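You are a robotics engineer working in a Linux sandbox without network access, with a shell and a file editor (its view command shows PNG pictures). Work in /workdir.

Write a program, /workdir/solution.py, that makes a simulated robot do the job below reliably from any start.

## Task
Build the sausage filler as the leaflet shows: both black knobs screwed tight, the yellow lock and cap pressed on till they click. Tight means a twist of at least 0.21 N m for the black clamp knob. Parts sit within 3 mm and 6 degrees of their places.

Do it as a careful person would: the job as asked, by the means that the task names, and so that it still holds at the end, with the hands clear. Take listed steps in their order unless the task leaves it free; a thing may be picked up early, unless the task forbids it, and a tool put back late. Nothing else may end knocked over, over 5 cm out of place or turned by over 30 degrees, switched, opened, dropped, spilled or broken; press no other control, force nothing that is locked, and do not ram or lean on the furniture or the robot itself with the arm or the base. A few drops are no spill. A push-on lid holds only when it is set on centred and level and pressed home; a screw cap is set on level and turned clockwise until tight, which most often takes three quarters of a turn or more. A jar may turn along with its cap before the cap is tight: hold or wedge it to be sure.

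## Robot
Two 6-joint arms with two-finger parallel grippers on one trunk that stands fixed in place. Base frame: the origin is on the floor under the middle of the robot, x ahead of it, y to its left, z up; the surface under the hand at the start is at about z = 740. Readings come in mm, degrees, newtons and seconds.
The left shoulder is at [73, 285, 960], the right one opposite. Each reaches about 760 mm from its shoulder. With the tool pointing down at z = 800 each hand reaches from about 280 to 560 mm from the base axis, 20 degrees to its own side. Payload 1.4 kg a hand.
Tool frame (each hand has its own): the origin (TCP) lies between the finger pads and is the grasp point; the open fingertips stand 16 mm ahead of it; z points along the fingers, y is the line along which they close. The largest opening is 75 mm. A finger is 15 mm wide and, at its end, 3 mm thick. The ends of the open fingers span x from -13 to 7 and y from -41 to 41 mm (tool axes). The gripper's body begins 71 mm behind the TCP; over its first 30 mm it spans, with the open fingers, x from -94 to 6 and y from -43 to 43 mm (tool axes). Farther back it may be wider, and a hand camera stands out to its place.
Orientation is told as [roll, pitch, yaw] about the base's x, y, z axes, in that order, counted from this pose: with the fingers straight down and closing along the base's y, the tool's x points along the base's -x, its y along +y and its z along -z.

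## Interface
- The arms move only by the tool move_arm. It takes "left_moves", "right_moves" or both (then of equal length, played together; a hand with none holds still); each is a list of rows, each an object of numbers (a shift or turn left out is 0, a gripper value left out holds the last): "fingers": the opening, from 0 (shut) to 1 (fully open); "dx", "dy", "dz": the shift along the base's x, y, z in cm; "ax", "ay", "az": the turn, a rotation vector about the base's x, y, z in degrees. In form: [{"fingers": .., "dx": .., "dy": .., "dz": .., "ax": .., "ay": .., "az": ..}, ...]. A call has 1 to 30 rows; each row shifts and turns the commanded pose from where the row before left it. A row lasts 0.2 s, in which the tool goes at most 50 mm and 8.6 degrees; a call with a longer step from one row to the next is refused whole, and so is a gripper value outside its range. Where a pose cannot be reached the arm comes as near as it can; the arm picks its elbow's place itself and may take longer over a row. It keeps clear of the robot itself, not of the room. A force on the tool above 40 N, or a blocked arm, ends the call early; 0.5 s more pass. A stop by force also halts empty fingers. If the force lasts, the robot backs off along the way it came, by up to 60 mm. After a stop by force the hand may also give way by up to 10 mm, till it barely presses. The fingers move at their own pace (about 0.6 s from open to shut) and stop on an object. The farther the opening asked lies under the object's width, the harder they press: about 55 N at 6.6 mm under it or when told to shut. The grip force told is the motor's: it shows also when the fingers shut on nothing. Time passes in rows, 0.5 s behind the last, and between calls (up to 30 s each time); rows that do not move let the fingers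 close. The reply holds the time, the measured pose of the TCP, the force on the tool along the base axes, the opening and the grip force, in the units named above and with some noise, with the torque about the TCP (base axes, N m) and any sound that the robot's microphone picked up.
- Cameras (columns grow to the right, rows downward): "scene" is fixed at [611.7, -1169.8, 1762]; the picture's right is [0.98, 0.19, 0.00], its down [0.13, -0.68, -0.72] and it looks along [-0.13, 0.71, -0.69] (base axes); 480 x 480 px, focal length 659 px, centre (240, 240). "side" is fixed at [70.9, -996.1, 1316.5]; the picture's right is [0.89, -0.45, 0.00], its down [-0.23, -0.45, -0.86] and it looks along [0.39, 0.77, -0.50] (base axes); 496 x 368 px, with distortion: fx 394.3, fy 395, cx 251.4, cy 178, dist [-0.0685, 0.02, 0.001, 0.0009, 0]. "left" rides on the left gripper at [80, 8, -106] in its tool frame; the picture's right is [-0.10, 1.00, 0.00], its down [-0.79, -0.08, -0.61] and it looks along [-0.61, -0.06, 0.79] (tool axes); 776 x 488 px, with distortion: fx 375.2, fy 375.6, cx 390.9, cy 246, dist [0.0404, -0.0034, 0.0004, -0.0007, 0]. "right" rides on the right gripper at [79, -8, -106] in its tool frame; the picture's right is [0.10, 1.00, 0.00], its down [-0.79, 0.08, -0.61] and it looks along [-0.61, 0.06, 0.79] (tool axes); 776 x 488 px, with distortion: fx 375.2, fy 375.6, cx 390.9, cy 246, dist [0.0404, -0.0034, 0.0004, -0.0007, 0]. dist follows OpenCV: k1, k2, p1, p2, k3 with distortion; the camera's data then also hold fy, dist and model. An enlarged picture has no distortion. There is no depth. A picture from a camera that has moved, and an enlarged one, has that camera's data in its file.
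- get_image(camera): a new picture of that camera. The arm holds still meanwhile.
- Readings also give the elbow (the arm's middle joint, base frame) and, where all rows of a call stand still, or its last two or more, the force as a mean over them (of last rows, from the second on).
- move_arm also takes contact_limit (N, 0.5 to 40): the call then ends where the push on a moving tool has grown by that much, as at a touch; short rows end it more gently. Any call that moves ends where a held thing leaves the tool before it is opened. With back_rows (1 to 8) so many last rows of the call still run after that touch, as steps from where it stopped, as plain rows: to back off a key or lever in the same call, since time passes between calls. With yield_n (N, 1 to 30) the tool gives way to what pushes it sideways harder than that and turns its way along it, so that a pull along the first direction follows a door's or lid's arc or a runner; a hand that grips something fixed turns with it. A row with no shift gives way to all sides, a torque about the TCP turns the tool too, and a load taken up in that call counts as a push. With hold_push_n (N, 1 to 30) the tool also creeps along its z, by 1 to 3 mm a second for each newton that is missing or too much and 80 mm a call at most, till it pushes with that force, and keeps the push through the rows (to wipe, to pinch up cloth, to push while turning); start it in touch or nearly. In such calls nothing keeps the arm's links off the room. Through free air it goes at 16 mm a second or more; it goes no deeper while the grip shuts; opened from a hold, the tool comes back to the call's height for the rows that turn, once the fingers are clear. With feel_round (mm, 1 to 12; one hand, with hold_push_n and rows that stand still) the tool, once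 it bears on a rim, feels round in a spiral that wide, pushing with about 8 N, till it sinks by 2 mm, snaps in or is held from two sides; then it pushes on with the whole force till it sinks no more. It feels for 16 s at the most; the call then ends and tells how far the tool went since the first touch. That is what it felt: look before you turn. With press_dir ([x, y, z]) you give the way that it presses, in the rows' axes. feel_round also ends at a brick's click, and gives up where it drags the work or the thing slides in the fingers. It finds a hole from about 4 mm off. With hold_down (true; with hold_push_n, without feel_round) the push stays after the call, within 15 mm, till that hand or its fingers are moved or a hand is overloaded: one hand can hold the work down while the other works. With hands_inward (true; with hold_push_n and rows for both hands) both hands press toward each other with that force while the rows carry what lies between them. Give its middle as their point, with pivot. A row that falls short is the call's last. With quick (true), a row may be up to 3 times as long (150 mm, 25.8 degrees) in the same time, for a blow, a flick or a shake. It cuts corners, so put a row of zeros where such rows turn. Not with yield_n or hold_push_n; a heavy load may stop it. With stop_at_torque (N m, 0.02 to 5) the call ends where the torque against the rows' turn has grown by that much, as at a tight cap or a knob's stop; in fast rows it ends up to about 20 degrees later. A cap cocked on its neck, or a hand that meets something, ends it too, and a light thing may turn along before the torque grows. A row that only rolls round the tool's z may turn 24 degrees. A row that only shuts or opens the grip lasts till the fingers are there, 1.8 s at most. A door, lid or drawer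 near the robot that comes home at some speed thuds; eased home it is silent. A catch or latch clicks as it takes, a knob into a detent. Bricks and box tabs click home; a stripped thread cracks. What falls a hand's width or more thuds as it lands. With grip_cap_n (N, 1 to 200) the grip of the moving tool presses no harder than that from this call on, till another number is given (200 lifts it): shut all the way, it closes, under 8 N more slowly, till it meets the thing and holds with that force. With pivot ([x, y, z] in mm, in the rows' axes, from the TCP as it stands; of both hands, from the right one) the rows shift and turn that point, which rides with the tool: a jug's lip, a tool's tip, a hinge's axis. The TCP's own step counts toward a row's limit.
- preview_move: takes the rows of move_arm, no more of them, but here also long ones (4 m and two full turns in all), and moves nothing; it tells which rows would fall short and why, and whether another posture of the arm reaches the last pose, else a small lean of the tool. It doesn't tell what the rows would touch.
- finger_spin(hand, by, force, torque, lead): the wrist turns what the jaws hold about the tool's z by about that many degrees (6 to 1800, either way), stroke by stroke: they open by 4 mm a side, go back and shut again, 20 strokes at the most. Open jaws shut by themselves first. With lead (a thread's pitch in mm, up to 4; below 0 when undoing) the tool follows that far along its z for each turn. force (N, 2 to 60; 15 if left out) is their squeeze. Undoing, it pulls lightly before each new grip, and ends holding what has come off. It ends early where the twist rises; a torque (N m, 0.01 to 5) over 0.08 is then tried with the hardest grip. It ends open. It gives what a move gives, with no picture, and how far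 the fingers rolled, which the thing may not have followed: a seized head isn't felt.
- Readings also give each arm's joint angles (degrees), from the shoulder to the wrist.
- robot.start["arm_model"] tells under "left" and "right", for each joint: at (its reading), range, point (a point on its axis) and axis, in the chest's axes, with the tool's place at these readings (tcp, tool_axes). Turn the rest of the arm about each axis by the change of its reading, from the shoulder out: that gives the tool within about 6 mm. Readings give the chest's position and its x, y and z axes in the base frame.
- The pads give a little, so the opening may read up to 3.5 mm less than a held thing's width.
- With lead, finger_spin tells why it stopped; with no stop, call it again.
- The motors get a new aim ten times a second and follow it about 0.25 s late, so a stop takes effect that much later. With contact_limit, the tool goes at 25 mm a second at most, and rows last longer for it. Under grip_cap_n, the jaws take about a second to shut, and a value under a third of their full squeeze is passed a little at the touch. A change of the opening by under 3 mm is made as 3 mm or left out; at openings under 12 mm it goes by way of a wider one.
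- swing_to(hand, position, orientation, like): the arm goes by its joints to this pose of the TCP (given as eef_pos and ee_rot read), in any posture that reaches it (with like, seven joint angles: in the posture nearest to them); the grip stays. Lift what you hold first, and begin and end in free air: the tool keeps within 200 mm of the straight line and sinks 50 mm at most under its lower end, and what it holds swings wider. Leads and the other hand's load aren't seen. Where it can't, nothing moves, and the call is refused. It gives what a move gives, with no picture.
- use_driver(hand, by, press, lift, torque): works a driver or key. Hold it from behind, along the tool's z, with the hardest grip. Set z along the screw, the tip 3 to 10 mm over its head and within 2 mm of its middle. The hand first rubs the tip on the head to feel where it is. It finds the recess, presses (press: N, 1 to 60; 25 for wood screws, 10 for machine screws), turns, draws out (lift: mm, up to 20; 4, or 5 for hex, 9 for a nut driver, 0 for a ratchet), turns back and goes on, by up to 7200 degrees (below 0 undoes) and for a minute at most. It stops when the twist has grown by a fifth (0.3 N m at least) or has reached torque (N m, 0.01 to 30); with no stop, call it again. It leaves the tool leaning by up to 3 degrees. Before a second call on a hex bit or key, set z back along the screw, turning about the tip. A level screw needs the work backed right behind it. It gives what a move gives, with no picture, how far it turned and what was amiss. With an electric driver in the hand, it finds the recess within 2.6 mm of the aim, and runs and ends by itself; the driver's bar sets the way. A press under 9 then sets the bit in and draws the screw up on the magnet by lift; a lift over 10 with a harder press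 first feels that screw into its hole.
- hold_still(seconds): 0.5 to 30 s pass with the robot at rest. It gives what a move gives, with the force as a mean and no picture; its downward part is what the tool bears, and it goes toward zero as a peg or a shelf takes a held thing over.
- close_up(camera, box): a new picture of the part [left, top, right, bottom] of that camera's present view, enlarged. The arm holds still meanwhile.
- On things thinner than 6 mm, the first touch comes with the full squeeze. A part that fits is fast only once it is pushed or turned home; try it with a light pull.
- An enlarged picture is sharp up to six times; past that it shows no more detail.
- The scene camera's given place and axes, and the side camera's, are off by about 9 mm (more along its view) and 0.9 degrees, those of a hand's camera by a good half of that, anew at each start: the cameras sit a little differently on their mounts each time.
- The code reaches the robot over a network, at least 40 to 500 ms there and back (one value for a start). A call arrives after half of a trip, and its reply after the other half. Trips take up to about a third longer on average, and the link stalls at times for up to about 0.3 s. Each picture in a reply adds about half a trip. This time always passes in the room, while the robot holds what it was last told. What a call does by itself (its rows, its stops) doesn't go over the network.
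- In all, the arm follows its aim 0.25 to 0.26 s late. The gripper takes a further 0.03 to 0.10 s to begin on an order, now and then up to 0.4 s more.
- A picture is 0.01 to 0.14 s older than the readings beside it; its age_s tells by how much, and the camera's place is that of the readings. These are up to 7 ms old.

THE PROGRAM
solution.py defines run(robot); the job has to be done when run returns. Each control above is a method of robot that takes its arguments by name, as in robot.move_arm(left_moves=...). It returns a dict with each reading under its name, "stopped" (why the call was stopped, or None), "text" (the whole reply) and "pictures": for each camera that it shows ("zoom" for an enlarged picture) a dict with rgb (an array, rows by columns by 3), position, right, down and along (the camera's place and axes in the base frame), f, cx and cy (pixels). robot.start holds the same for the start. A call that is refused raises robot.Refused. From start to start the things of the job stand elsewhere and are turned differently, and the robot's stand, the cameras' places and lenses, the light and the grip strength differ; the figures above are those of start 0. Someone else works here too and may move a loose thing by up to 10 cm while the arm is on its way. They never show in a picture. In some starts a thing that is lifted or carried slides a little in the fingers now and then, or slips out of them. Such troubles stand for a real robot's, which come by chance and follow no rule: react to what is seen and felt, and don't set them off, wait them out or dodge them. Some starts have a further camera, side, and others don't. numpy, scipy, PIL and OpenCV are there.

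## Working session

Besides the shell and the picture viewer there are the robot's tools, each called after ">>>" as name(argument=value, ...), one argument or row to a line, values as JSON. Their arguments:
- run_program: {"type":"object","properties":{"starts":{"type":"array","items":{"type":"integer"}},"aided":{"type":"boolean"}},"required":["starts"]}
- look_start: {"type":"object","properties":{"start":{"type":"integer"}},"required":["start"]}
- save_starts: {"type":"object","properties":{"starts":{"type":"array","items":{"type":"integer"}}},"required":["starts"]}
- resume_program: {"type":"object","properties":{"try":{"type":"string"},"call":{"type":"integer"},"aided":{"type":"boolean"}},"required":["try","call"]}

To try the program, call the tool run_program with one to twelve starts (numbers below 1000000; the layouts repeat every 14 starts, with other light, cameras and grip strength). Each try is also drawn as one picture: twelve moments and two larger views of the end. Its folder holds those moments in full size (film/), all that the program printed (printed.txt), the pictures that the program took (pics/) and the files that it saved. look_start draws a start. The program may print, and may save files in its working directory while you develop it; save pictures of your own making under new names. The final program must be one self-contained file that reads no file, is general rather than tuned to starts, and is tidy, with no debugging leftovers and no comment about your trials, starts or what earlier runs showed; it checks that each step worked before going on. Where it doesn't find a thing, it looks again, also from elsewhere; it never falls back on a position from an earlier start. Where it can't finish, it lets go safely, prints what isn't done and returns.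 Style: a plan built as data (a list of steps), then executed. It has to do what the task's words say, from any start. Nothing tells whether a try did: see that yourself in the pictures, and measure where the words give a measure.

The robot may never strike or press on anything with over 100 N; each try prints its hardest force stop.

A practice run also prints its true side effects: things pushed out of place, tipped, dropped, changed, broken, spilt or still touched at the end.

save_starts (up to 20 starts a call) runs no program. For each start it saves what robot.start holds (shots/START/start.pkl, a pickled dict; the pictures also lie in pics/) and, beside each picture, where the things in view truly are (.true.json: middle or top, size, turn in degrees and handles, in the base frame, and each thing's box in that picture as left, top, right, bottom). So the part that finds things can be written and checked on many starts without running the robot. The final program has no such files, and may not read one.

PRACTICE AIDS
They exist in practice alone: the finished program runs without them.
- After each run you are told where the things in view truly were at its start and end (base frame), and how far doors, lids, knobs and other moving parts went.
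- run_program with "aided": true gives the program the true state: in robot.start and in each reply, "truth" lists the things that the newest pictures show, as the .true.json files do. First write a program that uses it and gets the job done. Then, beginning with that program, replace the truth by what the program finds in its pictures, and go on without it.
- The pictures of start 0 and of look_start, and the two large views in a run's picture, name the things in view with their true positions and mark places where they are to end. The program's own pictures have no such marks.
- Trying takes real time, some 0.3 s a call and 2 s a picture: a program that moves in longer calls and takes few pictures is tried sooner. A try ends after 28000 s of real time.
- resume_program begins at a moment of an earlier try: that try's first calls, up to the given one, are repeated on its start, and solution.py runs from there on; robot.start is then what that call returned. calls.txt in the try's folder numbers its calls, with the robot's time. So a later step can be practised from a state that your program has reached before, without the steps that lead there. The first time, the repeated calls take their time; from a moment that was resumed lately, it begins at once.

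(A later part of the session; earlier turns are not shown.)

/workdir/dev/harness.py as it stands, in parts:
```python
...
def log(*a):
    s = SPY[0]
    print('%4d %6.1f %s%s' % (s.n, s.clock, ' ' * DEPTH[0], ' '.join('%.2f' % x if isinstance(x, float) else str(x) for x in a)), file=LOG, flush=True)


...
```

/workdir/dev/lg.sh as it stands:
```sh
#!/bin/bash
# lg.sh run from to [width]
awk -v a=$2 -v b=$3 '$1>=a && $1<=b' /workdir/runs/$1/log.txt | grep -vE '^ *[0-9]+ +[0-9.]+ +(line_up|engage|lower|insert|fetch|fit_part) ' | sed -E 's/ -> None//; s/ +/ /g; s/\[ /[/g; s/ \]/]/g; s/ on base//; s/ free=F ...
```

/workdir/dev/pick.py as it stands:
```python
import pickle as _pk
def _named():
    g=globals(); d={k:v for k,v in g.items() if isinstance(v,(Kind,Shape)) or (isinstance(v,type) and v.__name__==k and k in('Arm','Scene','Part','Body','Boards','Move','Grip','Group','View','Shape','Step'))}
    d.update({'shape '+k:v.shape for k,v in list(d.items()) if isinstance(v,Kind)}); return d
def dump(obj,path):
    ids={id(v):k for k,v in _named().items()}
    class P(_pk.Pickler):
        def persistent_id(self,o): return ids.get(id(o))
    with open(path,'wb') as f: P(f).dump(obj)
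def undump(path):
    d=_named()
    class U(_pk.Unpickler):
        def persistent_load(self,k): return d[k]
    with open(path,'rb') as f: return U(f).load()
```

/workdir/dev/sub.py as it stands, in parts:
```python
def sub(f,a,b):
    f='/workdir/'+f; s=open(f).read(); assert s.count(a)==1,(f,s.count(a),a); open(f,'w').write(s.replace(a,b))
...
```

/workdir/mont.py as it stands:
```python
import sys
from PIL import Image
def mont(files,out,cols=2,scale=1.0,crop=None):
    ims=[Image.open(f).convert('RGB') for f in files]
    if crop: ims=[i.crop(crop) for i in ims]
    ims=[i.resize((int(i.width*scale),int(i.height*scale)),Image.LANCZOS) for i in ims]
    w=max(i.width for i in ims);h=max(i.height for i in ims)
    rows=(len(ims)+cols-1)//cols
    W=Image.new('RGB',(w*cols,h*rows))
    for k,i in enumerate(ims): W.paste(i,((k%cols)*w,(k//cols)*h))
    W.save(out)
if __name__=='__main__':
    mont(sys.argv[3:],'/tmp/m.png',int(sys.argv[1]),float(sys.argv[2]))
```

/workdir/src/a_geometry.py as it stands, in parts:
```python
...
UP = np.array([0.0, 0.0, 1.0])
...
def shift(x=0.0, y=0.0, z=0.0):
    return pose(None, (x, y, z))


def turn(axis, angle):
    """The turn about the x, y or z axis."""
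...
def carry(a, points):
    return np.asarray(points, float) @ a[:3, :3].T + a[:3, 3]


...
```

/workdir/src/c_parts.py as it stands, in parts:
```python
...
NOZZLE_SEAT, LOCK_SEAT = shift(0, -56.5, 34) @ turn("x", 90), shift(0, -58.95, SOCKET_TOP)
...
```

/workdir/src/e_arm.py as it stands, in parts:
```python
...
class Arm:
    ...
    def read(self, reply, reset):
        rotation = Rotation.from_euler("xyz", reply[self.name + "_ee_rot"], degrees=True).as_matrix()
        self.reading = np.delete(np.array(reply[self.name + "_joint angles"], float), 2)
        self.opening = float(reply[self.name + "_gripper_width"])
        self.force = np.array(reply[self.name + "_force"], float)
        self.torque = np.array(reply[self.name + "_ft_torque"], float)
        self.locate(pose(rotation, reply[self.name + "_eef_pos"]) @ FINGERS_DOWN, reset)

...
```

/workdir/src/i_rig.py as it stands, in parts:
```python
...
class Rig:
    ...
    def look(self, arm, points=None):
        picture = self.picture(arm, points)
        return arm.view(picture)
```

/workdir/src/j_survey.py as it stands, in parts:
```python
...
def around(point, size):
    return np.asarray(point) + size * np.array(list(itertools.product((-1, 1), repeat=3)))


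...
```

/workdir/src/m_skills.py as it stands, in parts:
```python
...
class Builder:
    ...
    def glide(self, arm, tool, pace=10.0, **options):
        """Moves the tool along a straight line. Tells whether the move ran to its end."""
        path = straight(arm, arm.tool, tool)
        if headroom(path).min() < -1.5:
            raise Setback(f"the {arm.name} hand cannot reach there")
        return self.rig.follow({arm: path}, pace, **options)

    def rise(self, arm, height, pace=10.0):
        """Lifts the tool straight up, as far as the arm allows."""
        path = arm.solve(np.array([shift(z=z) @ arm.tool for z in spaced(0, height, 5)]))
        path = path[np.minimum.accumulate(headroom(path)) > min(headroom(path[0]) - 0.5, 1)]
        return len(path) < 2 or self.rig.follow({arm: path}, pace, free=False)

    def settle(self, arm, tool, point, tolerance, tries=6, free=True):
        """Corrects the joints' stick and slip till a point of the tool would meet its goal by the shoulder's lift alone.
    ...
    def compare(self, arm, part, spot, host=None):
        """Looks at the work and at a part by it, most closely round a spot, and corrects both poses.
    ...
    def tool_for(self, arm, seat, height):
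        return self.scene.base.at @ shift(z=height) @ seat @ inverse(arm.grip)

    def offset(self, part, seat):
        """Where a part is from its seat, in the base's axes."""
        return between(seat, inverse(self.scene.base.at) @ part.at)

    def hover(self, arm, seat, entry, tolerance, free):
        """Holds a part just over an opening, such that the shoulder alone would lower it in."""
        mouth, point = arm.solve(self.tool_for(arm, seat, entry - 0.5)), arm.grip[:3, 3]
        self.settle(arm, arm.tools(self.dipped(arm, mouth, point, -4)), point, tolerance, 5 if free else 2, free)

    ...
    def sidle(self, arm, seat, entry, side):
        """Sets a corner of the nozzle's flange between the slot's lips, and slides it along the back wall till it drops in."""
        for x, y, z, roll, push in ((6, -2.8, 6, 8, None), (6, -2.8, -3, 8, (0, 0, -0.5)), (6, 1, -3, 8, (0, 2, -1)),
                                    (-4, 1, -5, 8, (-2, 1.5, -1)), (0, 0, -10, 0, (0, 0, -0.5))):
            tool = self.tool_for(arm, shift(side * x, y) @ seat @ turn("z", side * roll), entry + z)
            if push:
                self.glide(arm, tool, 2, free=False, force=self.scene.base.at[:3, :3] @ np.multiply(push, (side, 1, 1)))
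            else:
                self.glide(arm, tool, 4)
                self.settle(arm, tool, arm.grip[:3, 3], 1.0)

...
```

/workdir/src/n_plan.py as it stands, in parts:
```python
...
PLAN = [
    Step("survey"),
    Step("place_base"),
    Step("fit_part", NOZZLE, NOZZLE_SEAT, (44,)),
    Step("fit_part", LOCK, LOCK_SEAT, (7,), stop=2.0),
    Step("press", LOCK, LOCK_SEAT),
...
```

```bash
cd /workdir && cat build.sh dev/harness.py dev/x6.py dev/x7.py && cat dev/mock.py
```

```text
#!/bin/bash
# build.sh            -> final program;  build.sh dev/xN.py [try call] -> harness with that experiment
cd /workdir
if [ -z "$1" ]; then cat src/*.py > solution.py; else
  cat src/*.py dev/harness.py $1 > solution.py
  if [ -n "$2" ]; then echo "RESUME = ('$2', $3)" >> solution.py; else echo "RESUME = None" >> solution.py; fi
fi
python3 -m py_compile solution.py && wc -l solution.py


# ================================================================ dev harness
import os, pickle, time, sys, traceback
exec(open('/workdir/dev/pick.py').read())
np.set_printoptions(precision=1, suppress=True, linewidth=200)
LOG = open('log.txt', 'w'); DEPTH = [0]; SPY = [None]
NAMES = {'nozzle': 'filling nozzle', 'yellow lock': 'yellow nozzle lock', 'blue ring': 'blue sealing ring', 'barrel': 'filler barrel',
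         'piston': 'piston', 'red bridge': 'red bridge', 'washer': 'nylon washer', 'black knob': 'black clamp knob',
         'hand wheel': 'hand wheel', 'yellow cap': 'yellow spindle cap'}


def log(*a):
    s = SPY[0]
    print('%4d %6.1f %s%s' % (s.n, s.clock, ' ' * DEPTH[0], ' '.join('%.2f' % x if isinstance(x, float) else str(x) for x in a)), file=LOG, flush=True)


class Spy:
    def __init__(self, robot, n):
        self.Refused = robot.Refused
        self._r, self.start, self.n, self.clock, self.truth, self.replies = robot, robot.start, n, robot.start.get('clock', 0.0), None, open('replies.txt', 'w')

    def watch(self):
        seen = vars(self).setdefault('seen', {})
        for t in self.truth or []:
            old = seen.get(t['name'])
            if old is not None and norm(np.subtract(old, t['centre'])[:2]) > 15 and t['name'] not in ('nylon washer', 'black clamp knob') and max(old[2], t['centre'][2]) - min(old[2], t['centre'][2]) < 3 and abs(old[2] - seen.get('z' + t['name'])) < 3:
                log('MOVED', t['name'], old, t['centre'])
            seen[t['name']] = t['centre']; seen.setdefault('z' + t['name'], t['centre'][2])

    def __getattr__(self, name):
        f = getattr(self._r, name)

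        def g(**kw):
            r = f(**kw); self.n += 1; self.clock = r.get('clock', self.clock); self.truth = r.get('truth', self.truth); self.watch()
            if 'left_force' in r:
                opts = {k: v for k, v in kw.items() if 'moves' not in k}
                print(self.n, name, opts, r['text'].split('truth')[0][:1500], file=self.replies, flush=True)
                extra = [l for l in r['text'].split('\n') if l and not l.startswith(('left_', 'right_', 'clock', 'chest', 'truth')) and 'joints allow' not in l and not l.startswith('stops so far')]
                if r['stopped'] or name != 'move_arm' or set(opts) or extra:
                    log('!', name, opts, ' / '.join(extra)[:400])
            return r
        return g


def true_of(name, near=None):
    c = [t for t in (SPY[0].truth or []) if t['name'] == name]
    return c and min(c, key=lambda t: 0 if near is None else norm(np.array(t['centre']) - near))


def true_base():
    t = true_of('sausage filler base')
    return t and shift(*t['centre'][:2], TABLE) @ turn('z', t['yaw']) @ shift(0, 5)


def tell(self, part):
    """estimate against truth, absolute and relative to the base"""
    t, b = true_of(NAMES[part.kind.name], part.middle), true_base()
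    if not t: return 'no truth'
    s = 'err %s' % (part.middle - t['centre'])
    if b is not None and len(b):
        s += ' on base est %s true %s' % (carry(inverse(self.scene.base.at), part.middle), carry(inverse(b), t['centre']))
    return s + ' tilt %.1f/%s yaw %.1f/%.1f' % (lean(part.at), t.get('tilt'), bearing(part.at[:, 0]), t['yaw'])


def rel(self, part):
    t, b = true_of(NAMES[part.kind.name], part.middle), true_base()
    if not t or not len(b): return 'no truth'
    e = carry(inverse(self.scene.base.at), part.middle); u = carry(inverse(b), t['centre'])
    return 'true %s relerr %s base %s tilt %.1f/%s yaw %.1f/%.0f' % (u, e - u, between(b, self.scene.base.at)[[0, 1, 2, 5]], lean(part.at), t.get('tilt'), bearing((inverse(self.scene.base.at) @ part.at)[:, 0]), wrap(t['yaw'] - bearing(b[:, 0])))


def snap(tag, view, bodies, others=()):
    cv2.imwrite('ov/%04d_%s.jpg' % (SPY[0].n, tag), drawn_on(view, bodies, others))


def drawn_on(view, bodies, others):
    im = np.clip((np.exp(view.tone) - 25) * 1.2, 0, 255).astype(np.uint8)
    for b in bodies:
        t = Trace(view, b, (*bodies, *others))
        for u, v in t.project()[1] if len(t.contours) else ():
            cv2.circle(im, (int(u * 16), int(v * 16)), 16, (0, 255, 0), -1, cv2.LINE_AA, 4)
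    os.makedirs('ov', exist_ok=True)
    return im[::-1, ::-1, ::-1]


def brief(x):
    if isinstance(x, Arm): return x.name
    if isinstance(x, Part): return x.kind.name
    if isinstance(x, Step): return '%s %s' % (x.action, x.kind and x.kind.name)
    if isinstance(x, Move): return 'Move(%s tilt %.0f->%.0f cost %.1f%s)' % (x.arm.name, 180 - lean(x.source @ x.grip.tool), 180 - lean(x.goal @ x.grip.tool), x.cost, ' rough' * x.grip.rough)
    if isinstance(x, np.ndarray): return str(x[:3, 3]) if x.shape == (4, 4) else str(x) if x.size < 8 else '.'
    if isinstance(x, (list, dict, Grip)): return '.'
    return '%.2f' % x if isinstance(x, float) else str(x)[:60]


def trace(name, after=None, quiet=False):
    if not hasattr(Builder, name): return
    f = getattr(Builder, name)

    def g(self, *a, **k):
        head = ' '.join([name, *map(brief, a), *('%s=%s' % (n, brief(v)) for n, v in k.items())])
        if not quiet: log(head)
        DEPTH[0] += 1
        try: r = f(self, *a, **k)
        finally: DEPTH[0] -= 1
        try: more = after(self, *a) if after else ''
        except Exception as e: more = 'TRACE ' + repr(e)
        if quiet or after: log(head if quiet else '=' + name, '->', brief(r), more)
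        return r
    setattr(Builder, name, g)


_fit = fit
LAST = {}


def fit(views, bodies, others=(), reaches=(3, 1.5, 0.7)):
    r = _fit(views, bodies, others, reaches); LAST['fit'] = (views, bodies, others, r); return r


_refit = refit


def refit(views, body, others, *a, **k):
    r = _refit(views, body, others, *a, **k); LAST['fit'] = (views, [body], others, [r]); return r


def shown(tag):
    views, bodies, others, r = LAST['fit']; snap(tag, views[-1], bodies, others); return 'sup %.2f/%d' % r[0]


def state(arm): return 'q %s F %s' % (arm.joints.round(), arm.force.round())
def moved(self, arm, tool, *_): return 'miss %s F %s' % (between(arm.tool, tool), arm.force.round())


def base_err(self):
    b = true_base()
    return 'base err %s' % between(b, self.scene.base.at) if b is not None and len(b) else ''


_learn = Arm.learn
LAG = open('lag.txt', 'w')


def learn(self):
    print(SPY[0].n, self.side, 0 if self.held is None else self.held.kind.weight, *np.r_[self.reading, self.aim - self.reading, self.push, self.driven, (self.lag_terms(self.joints, self.driven) * self.lag).sum(-1), self.moved].round(3), file=LAG, flush=True)
    _learn(self)


Arm.learn = learn
_aims = Arm.aims


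def aims(self, path, force=(0, 0, 0)):
    self.moved = path[-1] - self.joints
    return _aims(self, path, force)


Arm.aims = aims
exec(open('/workdir/dev/traces.py').read())


def checkpoint(b, k):
    dump(dict(arms=b.arms, rest={n: v for n, v in vars(b).items() if n not in ('rig', 'arms', 'views')}, k=k), 'state_%d.pkl' % SPY[0].n)
    log('#### checkpoint before step', k, 'cpu %.0f' % time.process_time())


def run(robot):
    first = 0
    spy = SPY[0] = Spy(robot, RESUME[1] if RESUME else 0)
    if RESUME:
        D = undump('/workdir/runs/%s/state_%d.pkl' % RESUME); b = Builder.__new__(Builder); b.rig = Rig.__new__(Rig)
        b.rig.robot, b.rig.clicked = spy, False; b.arms = b.rig.arms = D['arms']; b.watcher = None; vars(b).update(D['rest']); first = D['k']
        for a in b.arms:
            a.astray = getattr(a, 'astray', True)
            if not hasattr(a, 'lag'): a.lag, a.doubt = np.c_[PLAY, np.tile((0.055, -0.02, 0), (6, 1))], np.tile(np.diag([0.15, 0.025, 0.025, 0.15]) ** 2, (6, 1, 1))
    else:
        b = Builder(spy)
    try:
        experiment(b, first)
    except Exception as e:
        log('CRASH', traceback.format_exc()[-900:]); print('CRASH', repr(e)[:200]); checkpoint(b, LAST.get('k', first))
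    print('calls', spy.n, 'clock %.0f cpu %.0f' % (spy.clock, time.process_time()))


def steps(b, first, last=99):
    for k in range(first, min(len(PLAN), last)):
        LAST['k'] = k
        if not b.do(PLAN[k]):
            log('#### FAILED', str(PLAN[k])); _print('FAILED', PLAN[k]); checkpoint(b, k); return False
        checkpoint(b, k + 1)
    return True


_print = print


def print(*a, **k):
    if a and str(a[0]).startswith('Setback'):
        tb = traceback.extract_tb(sys.exc_info()[2]); log('!!!!', a[0], ' < '.join(f.name for f in tb[::-1] if f.name != 'g'))
        _print(SPY[0].n, a[0][9:70])
    else: _print(*a, **k)
ATTEMPTS = 2
def experiment(b, first):
    steps(b, first)
def experiment(b, first):
    step = PLAN[first]; arm = b.move.arm; part = arm.held
    seat = NOZZLE_SEAT; entry = 44
    for k in range(6):
        b.glide(arm, b.tool_for(arm, seat, entry + 4), 4)
        b.hover(arm, seat, entry, 2.0, True); b.compare(arm, part, seat[:3, 3] + entry * UP)
        b.sidle(arm, seat, entry, (-1) ** k); b.compare(arm, part, seat[:3, 3] + entry * UP)
        b.rise(arm, entry + 10 - b.offset(part, seat)[2], 5)
# kinematic mock: python3 dev/mock.py [-v] layout[:seed] ...   (seed>0 scatters some parts)
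exec(open('dev/off.py').read()); exec(open('dev/pick.py').read()); exec(open('dev/top.py').read())
import traceback
ATTEMPTS=2; V='-v' in sys.argv
class R: 
    class Refused(Exception): pass
class MockRig(Rig):
    def __init__(s,arms): s.arms,s.robot,s.clicked,s.rows,s.width=arms,R,False,0,0
    def put(s,arm,q):
        arm.sensed=arm.reading=q-arm.offsets; arm.aim=arm.sensed.copy(); arm.force=np.zeros(3); arm.torque=np.array([0,0,.5])
        if arm.held: arm.held.at=arm.tool@arm.grip
    def follow(s,paths,pace=35.,rest=3,free=True,force=(0,0,0),**o):
        for arm,p in paths.items():
            assert np.isfinite(p).all(),'nan path'
            s.rows+=len(paced([arm.side],[p],pace)[0])+rest+3; s.put(arm,p[-1])
        if norm(force)>14: s.clicked=True
        if 'stop_at_torque' in o: s.strokes=getattr(s,'strokes',0)+1; return s.strokes%3>0
        return True
    def send(s,aims,rest=0,**o): return True
    def fingers(s,arm,gap,**o):
        s.rows+=6; arm.opening=gap if s.width is None else s.width; s.width=None; return True
    def look(s,*a): return None
class Mock(Builder):
    def __init__(s,arms,scene): s.rig=MockRig(arms); s.arms,s.scene,s.watcher,s.move,s.out=arms,scene,None,None,[]; s.rig.width=None
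    def survey(s,step): pass
    def look_round(s): pass
    def sight(s,*a): return True
    def sight_held(s,*a): return True
    def sight_work(s,*a): return True
    def compare(s,*a,**k): return True
    def found_on_seat(s,*a): return False
    def overlook(s,arm):
        s.scene.move_base(s.scene.base.at@nudged(np.eye(4),NOISE.normal(0,(5,5,0,0,0,4)))); s.note('@(%.0f,%.0f|%.0f)'%(*s.scene.base.at[:2,3],bearing(s.scene.base.at[:,0])))
        s.rig.put(arm,rest_posture(arm))
    def note(s,t):
        s.out.append(t)
        if V: print('   ',t,'cpu %.1f'%time.process_time(),flush=True)
    def take(s,part,move):
        f=s.rig.fingers; g=move.grip
        def fingers(arm,gap,**o):
            if gap==0 or (g.opening<g.width and gap==g.width+12): s.rig.width=g.width-1.5
            return f(arm,gap,**o)
        s.spread(move.arm,g.opening); s.rig.fingers=fingers
        try: return Builder.take(s,part,move)
        finally: del s.rig.fingers
    def lay_down(s,move): s.note('park %s(%s %.1f)'%(move.arm.held.kind.name.split()[-1],move.arm.name[0],move.cost)); Builder.lay_down(s,move)
    def insert(s,arm,step,seat):
        m=s.move; s.note('%s %s%.0f>%.0f c%.1f'%(step.kind.name.split()[-1],arm.name[0],180-lean(m.source@m.grip.tool),180-lean(m.goal@m.grip.tool),m.cost)); Builder.insert(s,arm,step,seat)
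        if not s.watcher: s.note('NOWATCH')
    def pull(s,arm,tools,draw):
        s.note('pull %s %.0f'%(arm.name[0],norm((tools[-2]-tools[1])[:3,3]))); s.spread(arm,34); s.rig.width=7; Builder.pull(s,arm,tools,draw)
    def come_over(s,arm,*a):
        r=Builder.come_over(s,arm,*a); return r
    def tighten(s,step):
        f=s.rig.fingers; knob=s.scene.part_on(step.seat)
        arm,tools=plan_strokes(s.arms,s.scene.base.at@knob.place,s.scene.obstacles(knob)); s.note('turn %s%d'%(arm.name[0],5*len(tools))); s.spread(arm,46)
        for a in s.arms:
            if a is not arm: s.spread(a,0)
        def fingers(arm,gap,**o):
            if gap==0: s.rig.width=28.5
            return f(arm,gap,**o)
        s.rig.fingers=fingers
        try: Builder.tighten(s,step)
        finally: del s.rig.fingers
_print=print
def print(*a,**k):
    if a and str(a[0]).startswith('Setback'):
        B.note('!!'+str(a[0])[8:].upper())
        if V: traceback.print_exc(limit=-3)
    else: _print(*a,**k)
def scatter_parts(S,rng):
    # a new layout in the same room: the base and the loose parts anywhere on the table within reach
    def fits(b,others,lim):
        r=min(norm(b.middle[:2]-(60,300*s)) for s in (1,-1))
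        return r<lim and b.middle[0]>200 and on_map(S.room,b.skin).min()>12 and all(not (footprint(b,14)&footprint(o,0)).any() for o in others)
    done=[p for p in S.parts if p.kind.perch]
    for b in [S.base]+[p for p in S.parts if not p.kind.perch]:
        at=b.at.copy()
        for k in range(3000):
            d=shift(*(at[:2,3]+rng.normal(0,60+k/10,2)))@turn('z',rng.uniform(0,360)); b.at=d@shift(*-at[:2,3])@at
            if fits(b,done,640 if b is S.base else 690) and (b is not S.base or b.middle[0]>370): break
        done.append(b)
for arg in [a for a in sys.argv[1:] if a[0]!='-']:
    st,seed=map(int,(arg+':0').split(':')[:2]); CHANCE=np.random.default_rng(seed); NOISE=np.random.default_rng(seed+1)
    arms,S=undump(f'dev/scene{st}.pkl'); t0=time.process_time(); costs=[(g,g.cost) for k in KINDS for g in k.grips]
    for p in S.parts:
        p.place=p.seat=None; p.stance=lying(p.kind,p.kind.perch)[0]; p.shape=p.kind.shape; p.lay(p.at)
    if S.lacks(WASHER): S.parts.append(Part(WASHER,shift(520,-330,TABLE)))
    if seed: scatter_parts(S,NOISE)
    B=Mock(arms,S); ims=[topview(S,scale=.5,title=arg)]
    for a in arms: a.held=None; a.opening=0; a.lag=USUAL_LAG.copy(); B.rig.put(a,rest_posture(a))
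    ok=True
    for k,step in enumerate(PLAN):
        if not B.do(step): ok=False; break
        if step.action=='place_base': ims.append(topview(S,scale=.5))
    if not ok: dump((arms,S,k),f'/tmp/fail_{st}_{seed}.pkl')
    ims.append(topview(S,scale=.5)); sheet(ims,1,f'/tmp/mock_{st}_{seed}.png')
    out=[t for i,t in enumerate(B.out) if i==0 or t!=B.out[i-1]]
    if '-q' in sys.argv: out=[t for t in out if t.startswith(('!!','NOW','@'))]+['%d parks'%sum(t.startswith('park') for t in out)]
    print(arg,'OK' if ok else 'FAIL %s'%step,'cpu %.0f sim %.0f:'%(time.process_time()-t0,B.rig.rows*.2),', '.join(out),flush=True)
    for g,c in costs: g.cost=c
```

```bash
cd /workdir && cat dev/sub.py && cat dev/traces.py | cut -c1-200 && python3 - <<'E'
exec(open('dev/sub.py').read())
sub('src/m_skills.py','''                                    (-4, 1, -5, 8, (-2, 1.5, -1)), (0, 0, -10, 0, (0, 0, -0.5))):''','''                                    (-4, 1, -5, 8, (-2, 1.5, -1)), (-3, 0.5, -11, 5, (-1.5, 0.5, -1.5)),
                                    (0, 0, -16, 0, (0, 0, -0.5))):''')
E
./build.sh dev/x7.py 033_start10 183
```

```text
def sub(f,a,b):
    f='/workdir/'+f; s=open(f).read(); assert s.count(a)==1,(f,s.count(a),a); open(f,'w').write(s.replace(a,b))
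def swap(f,a,z,b):
    """replace from marker a up to (not including) marker z"""
    f='/workdir/'+f; s=open(f).read(); assert s.count(a)==1,(f,s.count(a),a); i=s.index(a); j=len(s) if z is None else s.index(z,i+1); open(f,'w').write(s[:i]+b+s[j:])
for n in ('do','survey','fetch','park','lay_down','insert','fit_part','press','tighten','place_base','back_out'): trace(n)
trace('drive', lambda s, arm, *a: state(arm), True)
trace('glide', moved, True)
trace('settle', moved, True)
trace('take', lambda s, part, move: 'opening %.1f' % move.arm.opening)
trace('sight', lambda s, arm, part, *a: shown('sight') + ' ' + tell(s, part), True)
trace('sight_held', lambda s, arm, *a: shown('held') + ' open %.1f ' % arm.opening + tell(s, arm.held).split(' on base')[0] + ' tilt %.1f' % lean(arm.held.at), True)
def shown4(tag):
    views, bodies, others, r = LAST['fit']
    ims = [cv2.resize(drawn_on(v, bodies, others), (776, 488)) for v in views]; ims += [ims[0] * 0] * (4 - len(ims))
    cv2.imwrite('ov/%04d_%s.jpg' % (SPY[0].n, tag), np.vstack([np.hstack(ims[:2]), np.hstack(ims[2:])]))
    return 'sup ' + ' '.join('%.2f/%d' % x for x in r)
trace('compare', lambda s, arm, part, *a: shown4('cmp') + ' ' + rel(s, part), True)
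trace('let_go', None, True)
trace('engage', lambda s, arm, seat, *a: 'offset %s' % s.offset(arm.held, seat))
trace('lower', lambda s, arm, seat, *a: 'offset %s' % s.offset(arm.held, seat))
trace('sight_work', lambda s, arm, *a: shown('work') + ' ' + base_err(s), True)
trace('wring', lambda s, arm, *a: 'Tz %.2f' % arm.torque[2], True)
trace('pull', lambda s, *a: base_err(s))
trace('overlook', lambda s, *a: base_err(s), True)
def scene_report(s, *a):
    S = s.scene
    return base_err(s) + ' at %s yaw %.0f lacks %s' % (S.base.at[:2, 3], bearing(S.base.at[:, 0]), [k.name for k in KINDS if S.lacks(k)])
trace('look_round', scene_report)
trace('watch', lambda s, *a: brief(s.watcher), True)
_follow = Rig.follow
def follow(self, paths, pace=35.0, *a, **k):
    r = _follow(self, paths, pace, *a, **k)
    for arm, p in paths.items():
        if pace == 2 and len(p) == 2: log('dip', 'miss', between(arm.tool, arm.tools(p[-1])), 'dq', (arm.joints - p[0]).round(2).tolist(), 'F', arm.force.round())
    return r
Rig.follow = follow
trace('sidle', lambda s, arm, seat, *a: 'offset %s' % s.offset(arm.held, seat))
trace('sits_well', lambda s, part, step, seat: 'offset %s' % s.offset(part, seat), True)
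2776 solution.py
```

>>> resume_program(
  try="033_start10",
  call=183,
  aided=true,
)

```text
start 10: the program ran to its end; ended at 772 s after 110 calls; force stops 0; side effects: wf nozzle is still touched; picture: runs/036_start10/film.png
truly, at the start (base frame, mm): sausage filler base middle [514.0, -11.0, 841.0], turned 89.0 degrees; filling nozzle middle [671.0, 83.0, 753.0], turned -144.0 degrees; blue sealing ring middle [436.0, 406.0, 756.0], turned -106.0 degrees; filler barrel middle [551.0, 248.0, 795.0], turned -100.0 degrees; piston middle [756.0, 229.0, 829.0], turned 97.0 degrees; red bridge middle [636.0, -253.0, 761.0], turned -92.0 degrees; nylon washer middle [535.0, -156.0, 742.0], turned 67.0 degrees; nylon washer middle [427.0, -284.0, 742.0], turned -111.0 degrees; hand wheel middle [610.0, -418.0, 747.0], turned -68.0 degrees; yellow nozzle lock middle [560.0, 158.0, 746.0], turned 146.0 degrees; black clamp knob middle [326.0, -80.0, 748.0], turned -132.0 degrees; black clamp knob middle [391.0, -19.0, 748.0], turned 70.0 degrees; yellow spindle cap middle [387.0, 41.0, 748.0], turned 173.0 degrees; washer rest middle [390.0, -190.0, 747.0], turned -90.0 degrees; nozzle rest middle [430.0, 170.0, 748.0], turned -90.0 degrees; lock rest middle [390.0, 260.0, 746.0], turned -90.0 degrees
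truly, at the end (base frame, mm): sausage filler base middle [384.0, -1.0, 841.0], turned 166.0 degrees; filling nozzle middle [412.0, 93.0, 823.0], turned 166.0 degrees; blue sealing ring middle [436.0, 406.0, 756.0], turned -106.0 degrees; filler barrel middle [551.0, 248.0, 795.0], turned -100.0 degrees; piston middle [756.0, 229.0, 829.0], turned 97.0 degrees; red bridge middle [636.0, -253.0, 761.0], turned -92.0 degrees; nylon washer middle [535.0, -156.0, 742.0], turned 67.0 degrees; nylon washer middle [427.0, -284.0, 742.0], turned -111.0 degrees; hand wheel middle [610.0, -418.0, 747.0], turned -68.0 degrees; yellow nozzle lock middle [306.0, 376.0, 746.0], turned -106.0 degrees; black clamp knob middle [319.0, -153.0, 748.0], turned -151.0 degrees; black clamp knob middle [375.0, -418.0, 748.0], turned -4.0 degrees; yellow spindle cap middle [305.0, 230.0, 748.0], turned -175.0 degrees; nozzle rest middle [430.0, 170.0, 748.0], turned -90.0 degrees; lock rest middle [390.0, 260.0, 746.0], turned -90.0 degrees; washer rest middle [390.0, -190.0, 747.0], turned -90.0 degrees
calls 293 clock 772 cpu 13
```

```bash
cd /workdir && bash dev/lg.sh 036_start10 183 400 | grep -E "=sidle|compare" | cut -c1-200; ./build.sh dev/x6.py 031_start13 358
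```

```text
 189 527.2 compare left nozzle [0 -56.5 78] -> True sup 0.84/1126 0.82/391 true [0.9 -99.6 82] relerr [-0.5 -0 0.2] base [-0.2 0.6 0.4 -0.2] tilt 91.1/1 yaw -0.9/-1
 196 558.7 =sidle offset [1.2 -0.1 26.7 0.1 -0.9 0.2]
 200 558.7 compare left nozzle [0 -56.5 78] -> True sup 0.86/1007 0.78/311 true [1.4 -101.5 60] relerr [-0.5 0.3 0.7] base [-0.7 0.7 0.4 -0.3] tilt 90.8/0 yaw 0.2/0
 206 567.4 compare left nozzle [0 -56.5 78] -> True sup 0.84/1121 0.79/396 true [0.2 -100.8 82] relerr [-0.4 0.3 0.2] base [-1 -0.3 0.3 -0.2] tilt 90.0/1 yaw 0.1/0
 214 598.2 =sidle offset [-7.6 -1.2 42.3 1.4 1.7 0.3]
 218 598.2 compare left nozzle [0 -56.5 78] -> True sup 0.86/1076 0.79/399 true [-7.8 -101.8 76] relerr [0.5 0.2 0.1] base [-1.1 0.3 -0.3 -0.2] tilt 93.1/3 yaw -0.1/0
 225 609.5 compare left nozzle [0 -56.5 78] -> True sup 0.85/1057 0.80/401 true [0.2 -100.8 80] relerr [0.3 -0.3 -0.2] base [-0.7 0 0.6 -0.2] tilt 90.3/0 yaw 0.1/0
 232 641.4 =sidle offset [1.2 0.3 26.3 -0.3 -0.2 0.3]
 236 641.4 compare left nozzle [0 -56.5 78] -> True sup 0.86/993 0.80/317 true [1.4 -101.5 61] relerr [-0.4 0.3 0.2] base [-1.8 -0.4 0.5 -0.3] tilt 90.0/1 yaw 0.4/0
 244 653.6 compare left nozzle [0 -56.5 78] -> True sup 0.85/1118 0.80/401 true [-2 -100.3 83] relerr [-0 0.2 0.3] base [-0.2 0.6 0.5 -0.2] tilt 90.2/1 yaw 0.1/0
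 251 682.6 =sidle offset [-2 0.9 42.5 1.2 0.9 -0.1]
 255 682.6 compare left nozzle [0 -56.5 78] -> True sup 0.85/1048 0.80/401 true [-3.7 -101.8 76] relerr [0.3 0.2 0.4] base [-2.3 -1 -0.6 -0.4] tilt 92.5/3 yaw -0.3/0
 262 693.5 compare left nozzle [0 -56.5 78] -> True sup 0.85/1074 0.80/409 true [-1 -100.1 81] relerr [0.2 0.5 0] base [-1.2 -0.7 0.7 -0.3] tilt 90.2/1 yaw 0.0/0
 269 724.6 =sidle offset [0.8 -1.1 27.2 -0.4 -0.4 0.5]
 273 724.6 compare left nozzle [0 -56.5 78] -> True sup 0.86/983 0.78/325 true [1.4 -101.5 62] relerr [-0.2 0.5 0.1] base [-1.1 0.2 0.4 -0.2] tilt 90.1/1 yaw 0.1/0
 281 737.5 compare left nozzle [0 -56.5 78] -> True sup 0.85/1104 0.80/410 true [-3 -100.6 83] relerr [0.3 0.4 0.1] base [-0.1 0.3 0.3 -0.1] tilt 90.5/0 yaw 0.2/0
 288 766.2 =sidle offset [-4.4 0.1 43 1.8 1.1 0]
 292 766.2 compare left nozzle [0 -56.5 78] -> True sup 0.87/1047 0.81/408 true [-5.9 -101.3 76] relerr [0.7 0.1 0.2] base [-1 0.2 -0.7 -0.3] tilt 93.3/3 yaw -0.2/0
2771 solution.py
```

>>> resume_program(
  try="031_start13",
  call=358,
  aided=true,
)

```text
start 13: the program ran to its end; ended at 849 s after 32 calls; force stops 0; side effects: none; picture: runs/037_start13/film.png
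truly, at the start (base frame, mm): sausage filler base middle [562.0, -69.0, 841.0], turned 94.0 degrees; filling nozzle middle [362.0, 196.0, 753.0], turned 5.0 degrees; blue sealing ring middle [455.0, 337.0, 756.0], turned -93.0 degrees; filler barrel middle [597.0, 124.0, 795.0], turned -174.0 degrees; piston middle [661.0, 364.0, 829.0], turned -123.0 degrees; red bridge middle [612.0, -291.0, 761.0], turned -95.0 degrees; nylon washer middle [443.0, -116.0, 742.0], turned 148.0 degrees; nylon washer middle [345.0, -299.0, 742.0], turned 159.0 degrees; hand wheel middle [529.0, -462.0, 747.0], turned 54.0 degrees; yellow nozzle lock middle [554.0, 408.0, 746.0], turned 162.0 degrees; black clamp knob middle [451.0, -333.0, 748.0], turned -92.0 degrees; black clamp knob middle [382.0, -74.0, 748.0], turned -112.0 degrees; yellow spindle cap middle [370.0, -413.0, 748.0], turned -57.0 degrees; washer rest middle [440.0, -240.0, 747.0], turned -90.0 degrees; lock rest middle [440.0, 210.0, 746.0], turned -90.0 degrees; nozzle rest middle [480.0, 120.0, 748.0], turned -90.0 degrees
truly, at the end (base frame, mm): sausage filler base middle [436.0, -72.0, 841.0], turned 169.0 degrees; filling nozzle middle [454.0, 23.0, 773.0], turned 169.0 degrees; blue sealing ring middle [434.0, -77.0, 797.0], turned 122.0 degrees; filler barrel middle [435.0, -76.0, 854.0], turned 161.0 degrees; piston middle [435.0, -76.0, 888.0], turned 165.0 degrees; red bridge middle [612.0, -291.0, 761.0], turned -95.0 degrees; nylon washer middle [513.0, -275.0, 742.0], turned 114.0 degrees; nylon washer middle [345.0, -299.0, 742.0], turned 159.0 degrees; hand wheel middle [529.0, -462.0, 747.0], turned 54.0 degrees; yellow nozzle lock middle [446.0, -19.0, 807.0], turned -11.0 degrees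; black clamp knob middle [451.0, -333.0, 748.0], turned -92.0 degrees; black clamp knob middle [354.0, -209.0, 748.0], turned -117.0 degrees; yellow spindle cap middle [370.0, -413.0, 748.0], turned -57.0 degrees; seal board middle [454.0, 338.0, 747.0], turned -93.0 degrees; washer rest middle [440.0, -240.0, 747.0], turned -90.0 degrees; lock rest middle [440.0, 210.0, 746.0], turned -90.0 degrees
358 the red bridge cannot be moved.
390 the red bridge cannot be moved.
FAILED fit part (red bridge)
calls 390 clock 849 cpu 6
```

```bash
cd /workdir && bash dev/lg.sh 036_start10 189 256 | grep -E "glide|sidle" | cut -c1-170; ls runs/036_start10/ov | tail -8
```

```text
 189 527.2 sidle left [0 -56.5 34] 44 1
 190 535.7 glide left [399.1 87.8 830.3] 4 -> True miss [0.7 -0.4 0.4 -0.1 0 -0] F [-7 2 0]
 191 538.7 glide left [399.1 87.8 821.3] 2 force=[0 -0 -0.5] -> True miss [-1.5 -0.5 -1.9 0.6 -0.1 -0.3] F [-0 0 4]
 192 541.2 glide left [398.1 84.1 821.3] 2 force=[-0.5 -1.9 -1] -> True miss [-0.1 0.1 -0.8 0.8 -0.3 -0.3] F [2 5 6]
 193 544.8 glide left [407.8 81.6 819.3] 2 force=[1.6 -1.9 -1] -> True miss [2 -0.6 -0.4 -0.4 -0.2 0.1] F [-8 6 2]
 194 550.1 glide left [406.7 82.4 813.3] 2 force=[1.3 -0.9 -1.5] -> True miss [1.8 -0.8 -0.2 -0.2 -0.8 0] F [5 -0 0]
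 196 558.7 glide left [403.4 83.8 808.1] 2 force=[0 -0 -0.5] -> True miss [1.2 -0.4 1.4 -0.1 -0.9 -0.2] F [6 -2 -2]
 196 558.7 =sidle offset [1.2 -0.1 26.7 0.1 -0.9 0.2]
 202 567.4 glide left [402.9 83.8 828.1] 4 -> True miss [-0 1.1 -1 0.2 -0.1 0] F [1 0 3]
 206 567.4 sidle left [0 -56.5 34] 44 -1
 207 575.5 glide left [408.1 84.5 830.5] 4 -> True miss [-1.3 -0.2 -0.2 -0.1 0.1 -0.2] F [5 -4 -2]
 210 582.2 glide left [408.2 84.5 821.5] 2 force=[0 -0 -0.5] -> True miss [-1.1 0.4 -2.1 0.1 0.2 0.1] F [-1 0 7]
 211 584.8 glide left [407.2 80.8 821.5] 2 force=[-0.5 -1.9 -1] -> True miss [-1 -0.3 -0.8 0.3 0.4 0.1] F [0 8 9]
 212 588.1 glide left [397.5 83.3 819.4] 2 force=[-2.3 -1 -1] -> True miss [-2 -0 -1.3 -0.3 1 -0.2] F [8 2 0]
 213 592.6 glide left [399 83.4 813.6] 2 force=[-1.6 -0.1 -1.5] -> True miss [-1.1 0.2 -7.3 0.6 0.3 0.1] F [-7 5 8]
 214 598.2 glide left [402.6 83 808.8] 2 force=[0 -0 -0.5] -> True miss [-7.4 0.4 -13.4 1.8 1.3 -0.3] F [-8 4 8]
 214 598.2 =sidle offset [-7.6 -1.2 42.3 1.4 1.7 0.3]
 220 607.7 glide left [402.7 83.4 827.9] 4 -> True miss [-0.2 -0.1 -0.6 0 -0.4 -0.2] F [-5 2 0]
 225 609.5 sidle left [0 -56.5 34] 44 1
 226 618.5 glide left [398.5 87.3 830.8] 4 -> True miss [0.2 -0.4 -0.1 -0 0.3 0.3] F [-7 2 -1]
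 227 621.5 glide left [398.5 87.2 821.8] 2 force=[0 -0 -0.5] -> True miss [-0.1 1.2 -1 0.6 -0.1 -0.2] F [-1 -1 4]
 228 624.1 glide left [397.6 83.5 821.8] 2 force=[-0.5 -1.9 -1] -> True miss [0.2 -0.2 -1.6 0.1 -0.1 -0.4] F [-3 7 5]
 229 627.6 glide left [407.3 81.1 819.8] 2 force=[1.6 -2 -1] -> True miss [1.8 -0.7 -0 -0.7 0 0.1] F [-10 4 1]
 230 633 glide left [406.1 81.8 813.8] 2 force=[1.3 -0.9 -1.5] -> True miss [1.2 -1.2 0.2 -0.2 -0.6 -0] F [4 -3 -1]
 232 641.4 glide left [402.8 83.2 808.6] 2 force=[0 -0 -0.5] -> True miss [1.4 0 1.5 -0.3 -0.1 -0.3] F [6 -2 -3]
 232 641.4 =sidle offset [1.2 0.3 26.3 -0.3 -0.2 0.3]
 238 650.1 glide left [401.9 82.6 828.5] 4 -> True miss [-0.7 0.8 -1.1 0.1 -0.1 -0.2] F [-6 2 1]
 244 653.6 sidle left [0 -56.5 34] 44 -1
 245 662 glide left [409 85 830.4] 4 -> True miss [-0.3 -0.8 -2 -0.2 0.4 0] F [6 -2 -2]
 247 667 glide left [409.1 85 821.4] 2 force=[0 -0 -0.5] -> True miss [0.9 0.4 -1.9 0.3 -0.3 -0.2] F [-1 0 5]
 248 668.9 glide left [408.1 81.3 821.4] 2 force=[-0.5 -1.9 -1] -> True miss [1.7 0.9 -1.7 -0.1 -0 0.3] F [-6 9 5]
 249 672.3 glide left [398.4 83.7 819.3] 2 force=[-2.3 -1 -1] -> True miss [-1.7 1.5 -1.8 -0.3 1.1 0.2] F [7 1 0]
 250 677.1 glide left [399.8 83.9 813.5] 2 force=[-1.6 -0.1 -1.5] -> True miss [-1.3 1.6 -7.7 0.3 0.3 0.1] F [-6 5 9]
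 251 682.6 glide left [403.4 83.5 808.6] 2 force=[0 -0 -0.5] -> True miss [-1.7 1.2 -13.8 1.4 0.6 0.1] F [-8 6 9]
 251 682.6 =sidle offset [-2 0.9 42.5 1.2 0.9 -0.1]
0260_held.jpg
0262_cmp.jpg
0271_held.jpg
0273_cmp.jpg
0279_held.jpg
0281_cmp.jpg
0290_held.jpg
0292_cmp.jpg
```

```bash
cd /workdir && ls runs/036_start10/pics | tail -6 && python3 mont.py 2 0.8 runs/036_start10/pics/$(ls runs/036_start10/pics | grep png | tail -1) runs/036_start10/pics/$(ls runs/036_start10/pics | grep png | tail -3 | head -1)
```

```text
341_zoom.json
341_zoom.png
342_zoom.json
342_zoom.png
343_zoom.json
343_zoom.png
```

View /tmp/m.png

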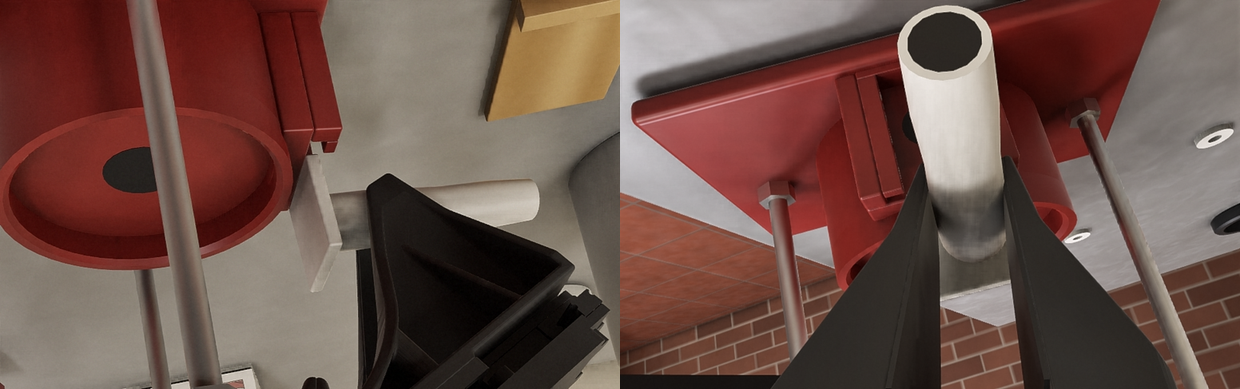

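```bash
cd /workdir && cat > dev/x7.py <<'E'
def experiment(b, first):
    step = PLAN[first]; arm = b.move.arm; part = arm.held
    seat = NOZZLE_SEAT; entry = 44; spot = seat[:3, 3] + entry * UP
    for side in (-1, 1):
        b.glide(arm, b.tool_for(arm, seat, entry + 4), 4)
        b.hover(arm, seat, entry, 2.0, True); b.compare(arm, part, spot)
        for x, y, z, roll, push in ((6, -2.8, 6, 8, None), (6, -2.8, -3, 8, (0, 0, -0.5)), (6, 1, -3, 8, (0, 2, -1)),
                                    (-4, 1, -5, 8, (-2, 1.5, -1)), (-3, 0.5, -11, 5, (-1.5, 0.5, -1.5))):
            tool = b.tool_for(arm, shift(side * x, y) @ seat @ turn("z", side * roll), entry + z)
            if push:
                b.glide(arm, tool, 2, free=False, force=b.scene.base.at[:3, :3] @ np.multiply(push, (side, 1, 1)))
                log('OFF before', b.offset(part, seat)); b.compare(arm, part, spot); log('OFF after', b.offset(part, seat))
                b.rig.look(b.watcher, around(carry(b.scene.base.at, seat[:3, 3] + 26 * UP), np.array([20, 8, 8])))
            else:
                b.glide(arm, tool, 4)
                b.settle(arm, tool, arm.grip[:3, 3], 1.0)
        b.rise(arm, entry + 10 - b.offset(part, seat)[2], 5)
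E
./build.sh dev/x7.py 033_start10 183
```

```text
2785 solution.py
```

>>> resume_program(
  try="033_start10",
  call=183,
  aided=true,
)

```text
start 10: the program ran to its end; ended at 626 s after 66 calls; force stops 0; side effects: wf nozzle is still touched; picture: runs/038_start10/film.png
truly, at the start (base frame, mm): sausage filler base middle [514.0, -11.0, 841.0], turned 89.0 degrees; filling nozzle middle [671.0, 83.0, 753.0], turned -144.0 degrees; blue sealing ring middle [436.0, 406.0, 756.0], turned -106.0 degrees; filler barrel middle [551.0, 248.0, 795.0], turned -100.0 degrees; piston middle [756.0, 229.0, 829.0], turned 97.0 degrees; red bridge middle [636.0, -253.0, 761.0], turned -92.0 degrees; nylon washer middle [535.0, -156.0, 742.0], turned 67.0 degrees; nylon washer middle [427.0, -284.0, 742.0], turned -111.0 degrees; hand wheel middle [610.0, -418.0, 747.0], turned -68.0 degrees; yellow nozzle lock middle [560.0, 158.0, 746.0], turned 146.0 degrees; black clamp knob middle [326.0, -80.0, 748.0], turned -132.0 degrees; black clamp knob middle [391.0, -19.0, 748.0], turned 70.0 degrees; yellow spindle cap middle [387.0, 41.0, 748.0], turned 173.0 degrees; washer rest middle [390.0, -190.0, 747.0], turned -90.0 degrees; nozzle rest middle [430.0, 170.0, 748.0], turned -90.0 degrees; lock rest middle [390.0, 260.0, 746.0], turned -90.0 degrees
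truly, at the end (base frame, mm): sausage filler base middle [384.0, -1.0, 841.0], turned 166.0 degrees; filling nozzle middle [409.0, 92.0, 828.0], turned 166.0 degrees; blue sealing ring middle [436.0, 406.0, 756.0], turned -106.0 degrees; filler barrel middle [551.0, 248.0, 795.0], turned -100.0 degrees; piston middle [756.0, 229.0, 829.0], turned 97.0 degrees; red bridge middle [636.0, -253.0, 761.0], turned -92.0 degrees; nylon washer middle [535.0, -156.0, 742.0], turned 67.0 degrees; nylon washer middle [427.0, -284.0, 742.0], turned -111.0 degrees; hand wheel middle [610.0, -418.0, 747.0], turned -68.0 degrees; yellow nozzle lock middle [306.0, 376.0, 746.0], turned -106.0 degrees; black clamp knob middle [319.0, -153.0, 748.0], turned -151.0 degrees; black clamp knob middle [375.0, -418.0, 748.0], turned -4.0 degrees; yellow spindle cap middle [305.0, 230.0, 748.0], turned -175.0 degrees; nozzle rest middle [430.0, 170.0, 748.0], turned -90.0 degrees; lock rest middle [390.0, 260.0, 746.0], turned -90.0 degrees; washer rest middle [390.0, -190.0, 747.0], turned -90.0 degrees
calls 249 clock 626 cpu 12
```

```bash
cd /workdir && bash dev/lg.sh 038_start10 183 256 | grep -E "OFF|compare" | cut -c1-190; ls runs/038_start10/pics/*.png | tail -52 | xargs -n1 basename | tr '\n' ' '
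```

```text
 189 527.2 compare left nozzle [0 -56.5 78] -> True sup 0.84/1126 0.82/391 true [0.9 -99.6 82] relerr [-0.5 -0 0.2] base [-0.2 0.6 0.4 -0.2] tilt 91.1/1 yaw -0.9/-1
 192 541.2 OFF before [-7.2 -0.5 42.9 0.7 8.4 -0.2]
 196 541.2 compare left nozzle [0 -56.5 78] -> True sup 0.85/1028 0.80/364 true [-7.8 -101.8 76] relerr [0.4 0.2 0.5] base [-0.9 0 0.3 -0.3] tilt 91.0/9 yaw -0.3/0
 196 541.2 OFF after [-7.1 0.1 43.1 0.9 9.4 -0.4]
 198 548.8 OFF before [-7.2 0.7 42.9 -0.2 8.8 -0.5]
 202 548.8 compare left nozzle [0 -56.5 78] -> True sup 0.85/1029 0.79/369 true [-8.1 -100.8 77] relerr [0.3 -0.1 0.4] base [-1.8 -0.7 0.7 -0.4] tilt 90.1/9 yaw -0.3/0
 202 548.8 OFF after [-7.5 0.7 43.3 -0.1 9.3 -0.3]
 204 556.6 OFF before [-0.8 -0.9 41.1 -0.5 9.3 -0.1]
 208 556.6 compare left nozzle [0 -56.5 78] -> True sup 0.86/1025 0.79/361 true [-0.8 -101 76] relerr [-0.5 0.1 0.4] base [-2.3 0.5 -0.3 -0.4] tilt 89.8/9 yaw -0.2/0
 208 556.6 OFF after [-1.2 0.7 42.1 -0.3 9.7 -0.2]
 210 566.2 OFF before [-2 -0.2 42 1 6.4 0.1]
 214 566.2 compare left nozzle [0 -56.5 78] -> True sup 0.85/1031 0.79/373 true [-1.8 -101.3 76] relerr [-0 -0.2 0.1] base [-2.4 0.3 -0.8 -0.4] tilt 91.5/6 yaw 0.1/0
 214 566.2 OFF after [-1.8 0.1 43.1 1.4 6.7 0]
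 222 579.6 compare left nozzle [0 -56.5 78] -> True sup 0.86/1102 0.81/401 true [-1 -100.1 80] relerr [0.3 0.5 0.6] base [-0.3 0.4 0.3 -0.1] tilt 91.1/1 yaw -0.2/0
 225 593.2 OFF before [6.1 -2.5 43.3 0.5 -7.9 0.1]
 229 593.2 compare left nozzle [0 -56.5 78] -> True sup 0.86/1053 0.83/409 true [6 -103.5 77] relerr [-0.4 0 0.4] base [-0.8 0.5 -0.1 -0.1] tilt 90.8/7 yaw 0.1/0
 229 593.2 OFF after [5.5 -1.8 43.9 0.6 -7.7 0.1]
 231 600.1 OFF before [5.8 1.3 43 0.2 -8.1 0.2]
 235 600.1 compare left nozzle [0 -56.5 78] -> True sup 0.86/1047 0.82/401 true [5.5 -101.5 77] relerr [0 0.4 -0.2] base [-1.7 -0.4 0.3 -0.2] tilt 90.6/8 yaw 0.4/0
 235 600.1 OFF after [5.2 0.5 43 0.2 -7.9 0.4]
 237 608.1 OFF before [-2.7 0.4 39.1 -0.5 -8.3 -0.2]
 241 608.1 compare left nozzle [0 -56.5 78] -> True sup 0.86/1014 0.84/382 true [-1.8 -101.3 73] relerr [-0.2 0.3 0.4] base [-0.6 -0.6 0.6 -0.3] tilt 89.8/8 yaw 0.1/0
 241 608.1 OFF after [-1.9 0.6 39 -0.5 -8.5 0]
 243 618 OFF before [-1.1 -1.9 32.5 0.2 -5.6 -0.1]
 247 618 compare left nozzle [0 -56.5 78] -> True sup 0.86/1002 0.82/349 true [-0.8 -101 66] relerr [-0 -0.1 0.8] base [0.3 0.9 0.3 -0.2] tilt 90.7/5 yaw -0.3/0
 247 618 OFF after [-0.6 0.4 33.1 0.4 -5.3 -0.3]
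227_zoom.png 230_left.png 231_zoom.png 232_zoom.png 233_zoom.png 237_left.png 238_zoom.png 239_zoom.png 240_zoom.png 241_zoom.png 243_left.png 244_zoom.png 246_zoom.png 247_zoom.png 248_zoom.png 250_left.png 251_zoom.png 252_zoom.png 253_zoom.png 254_zoom.png 256_left.png 257_zoom.png 258_zoom.png 259_zoom.png 260_zoom.png 265_left.png 266_zoom.png 267_zoom.png 268_zoom.png 272_left.png 273_zoom.png 274_zoom.png 275_zoom.png 276_zoom.png 278_left.png 279_zoom.png 280_zoom.png 281_zoom.png 282_zoom.png 284_left.png 285_zoom.png 286_zoom.png 288_zoom.png 289_zoom.png 291_left.png 292_zoom.png 293_zoom.png 294_zoom.png 295_zoom.png 
```

```bash
cd /workdir && P=runs/038_start10/pics; python3 mont.py 2 0.8 $P/241_zoom.png $P/248_zoom.png $P/254_zoom.png $P/289_zoom.png
```

```text
(no output)
```

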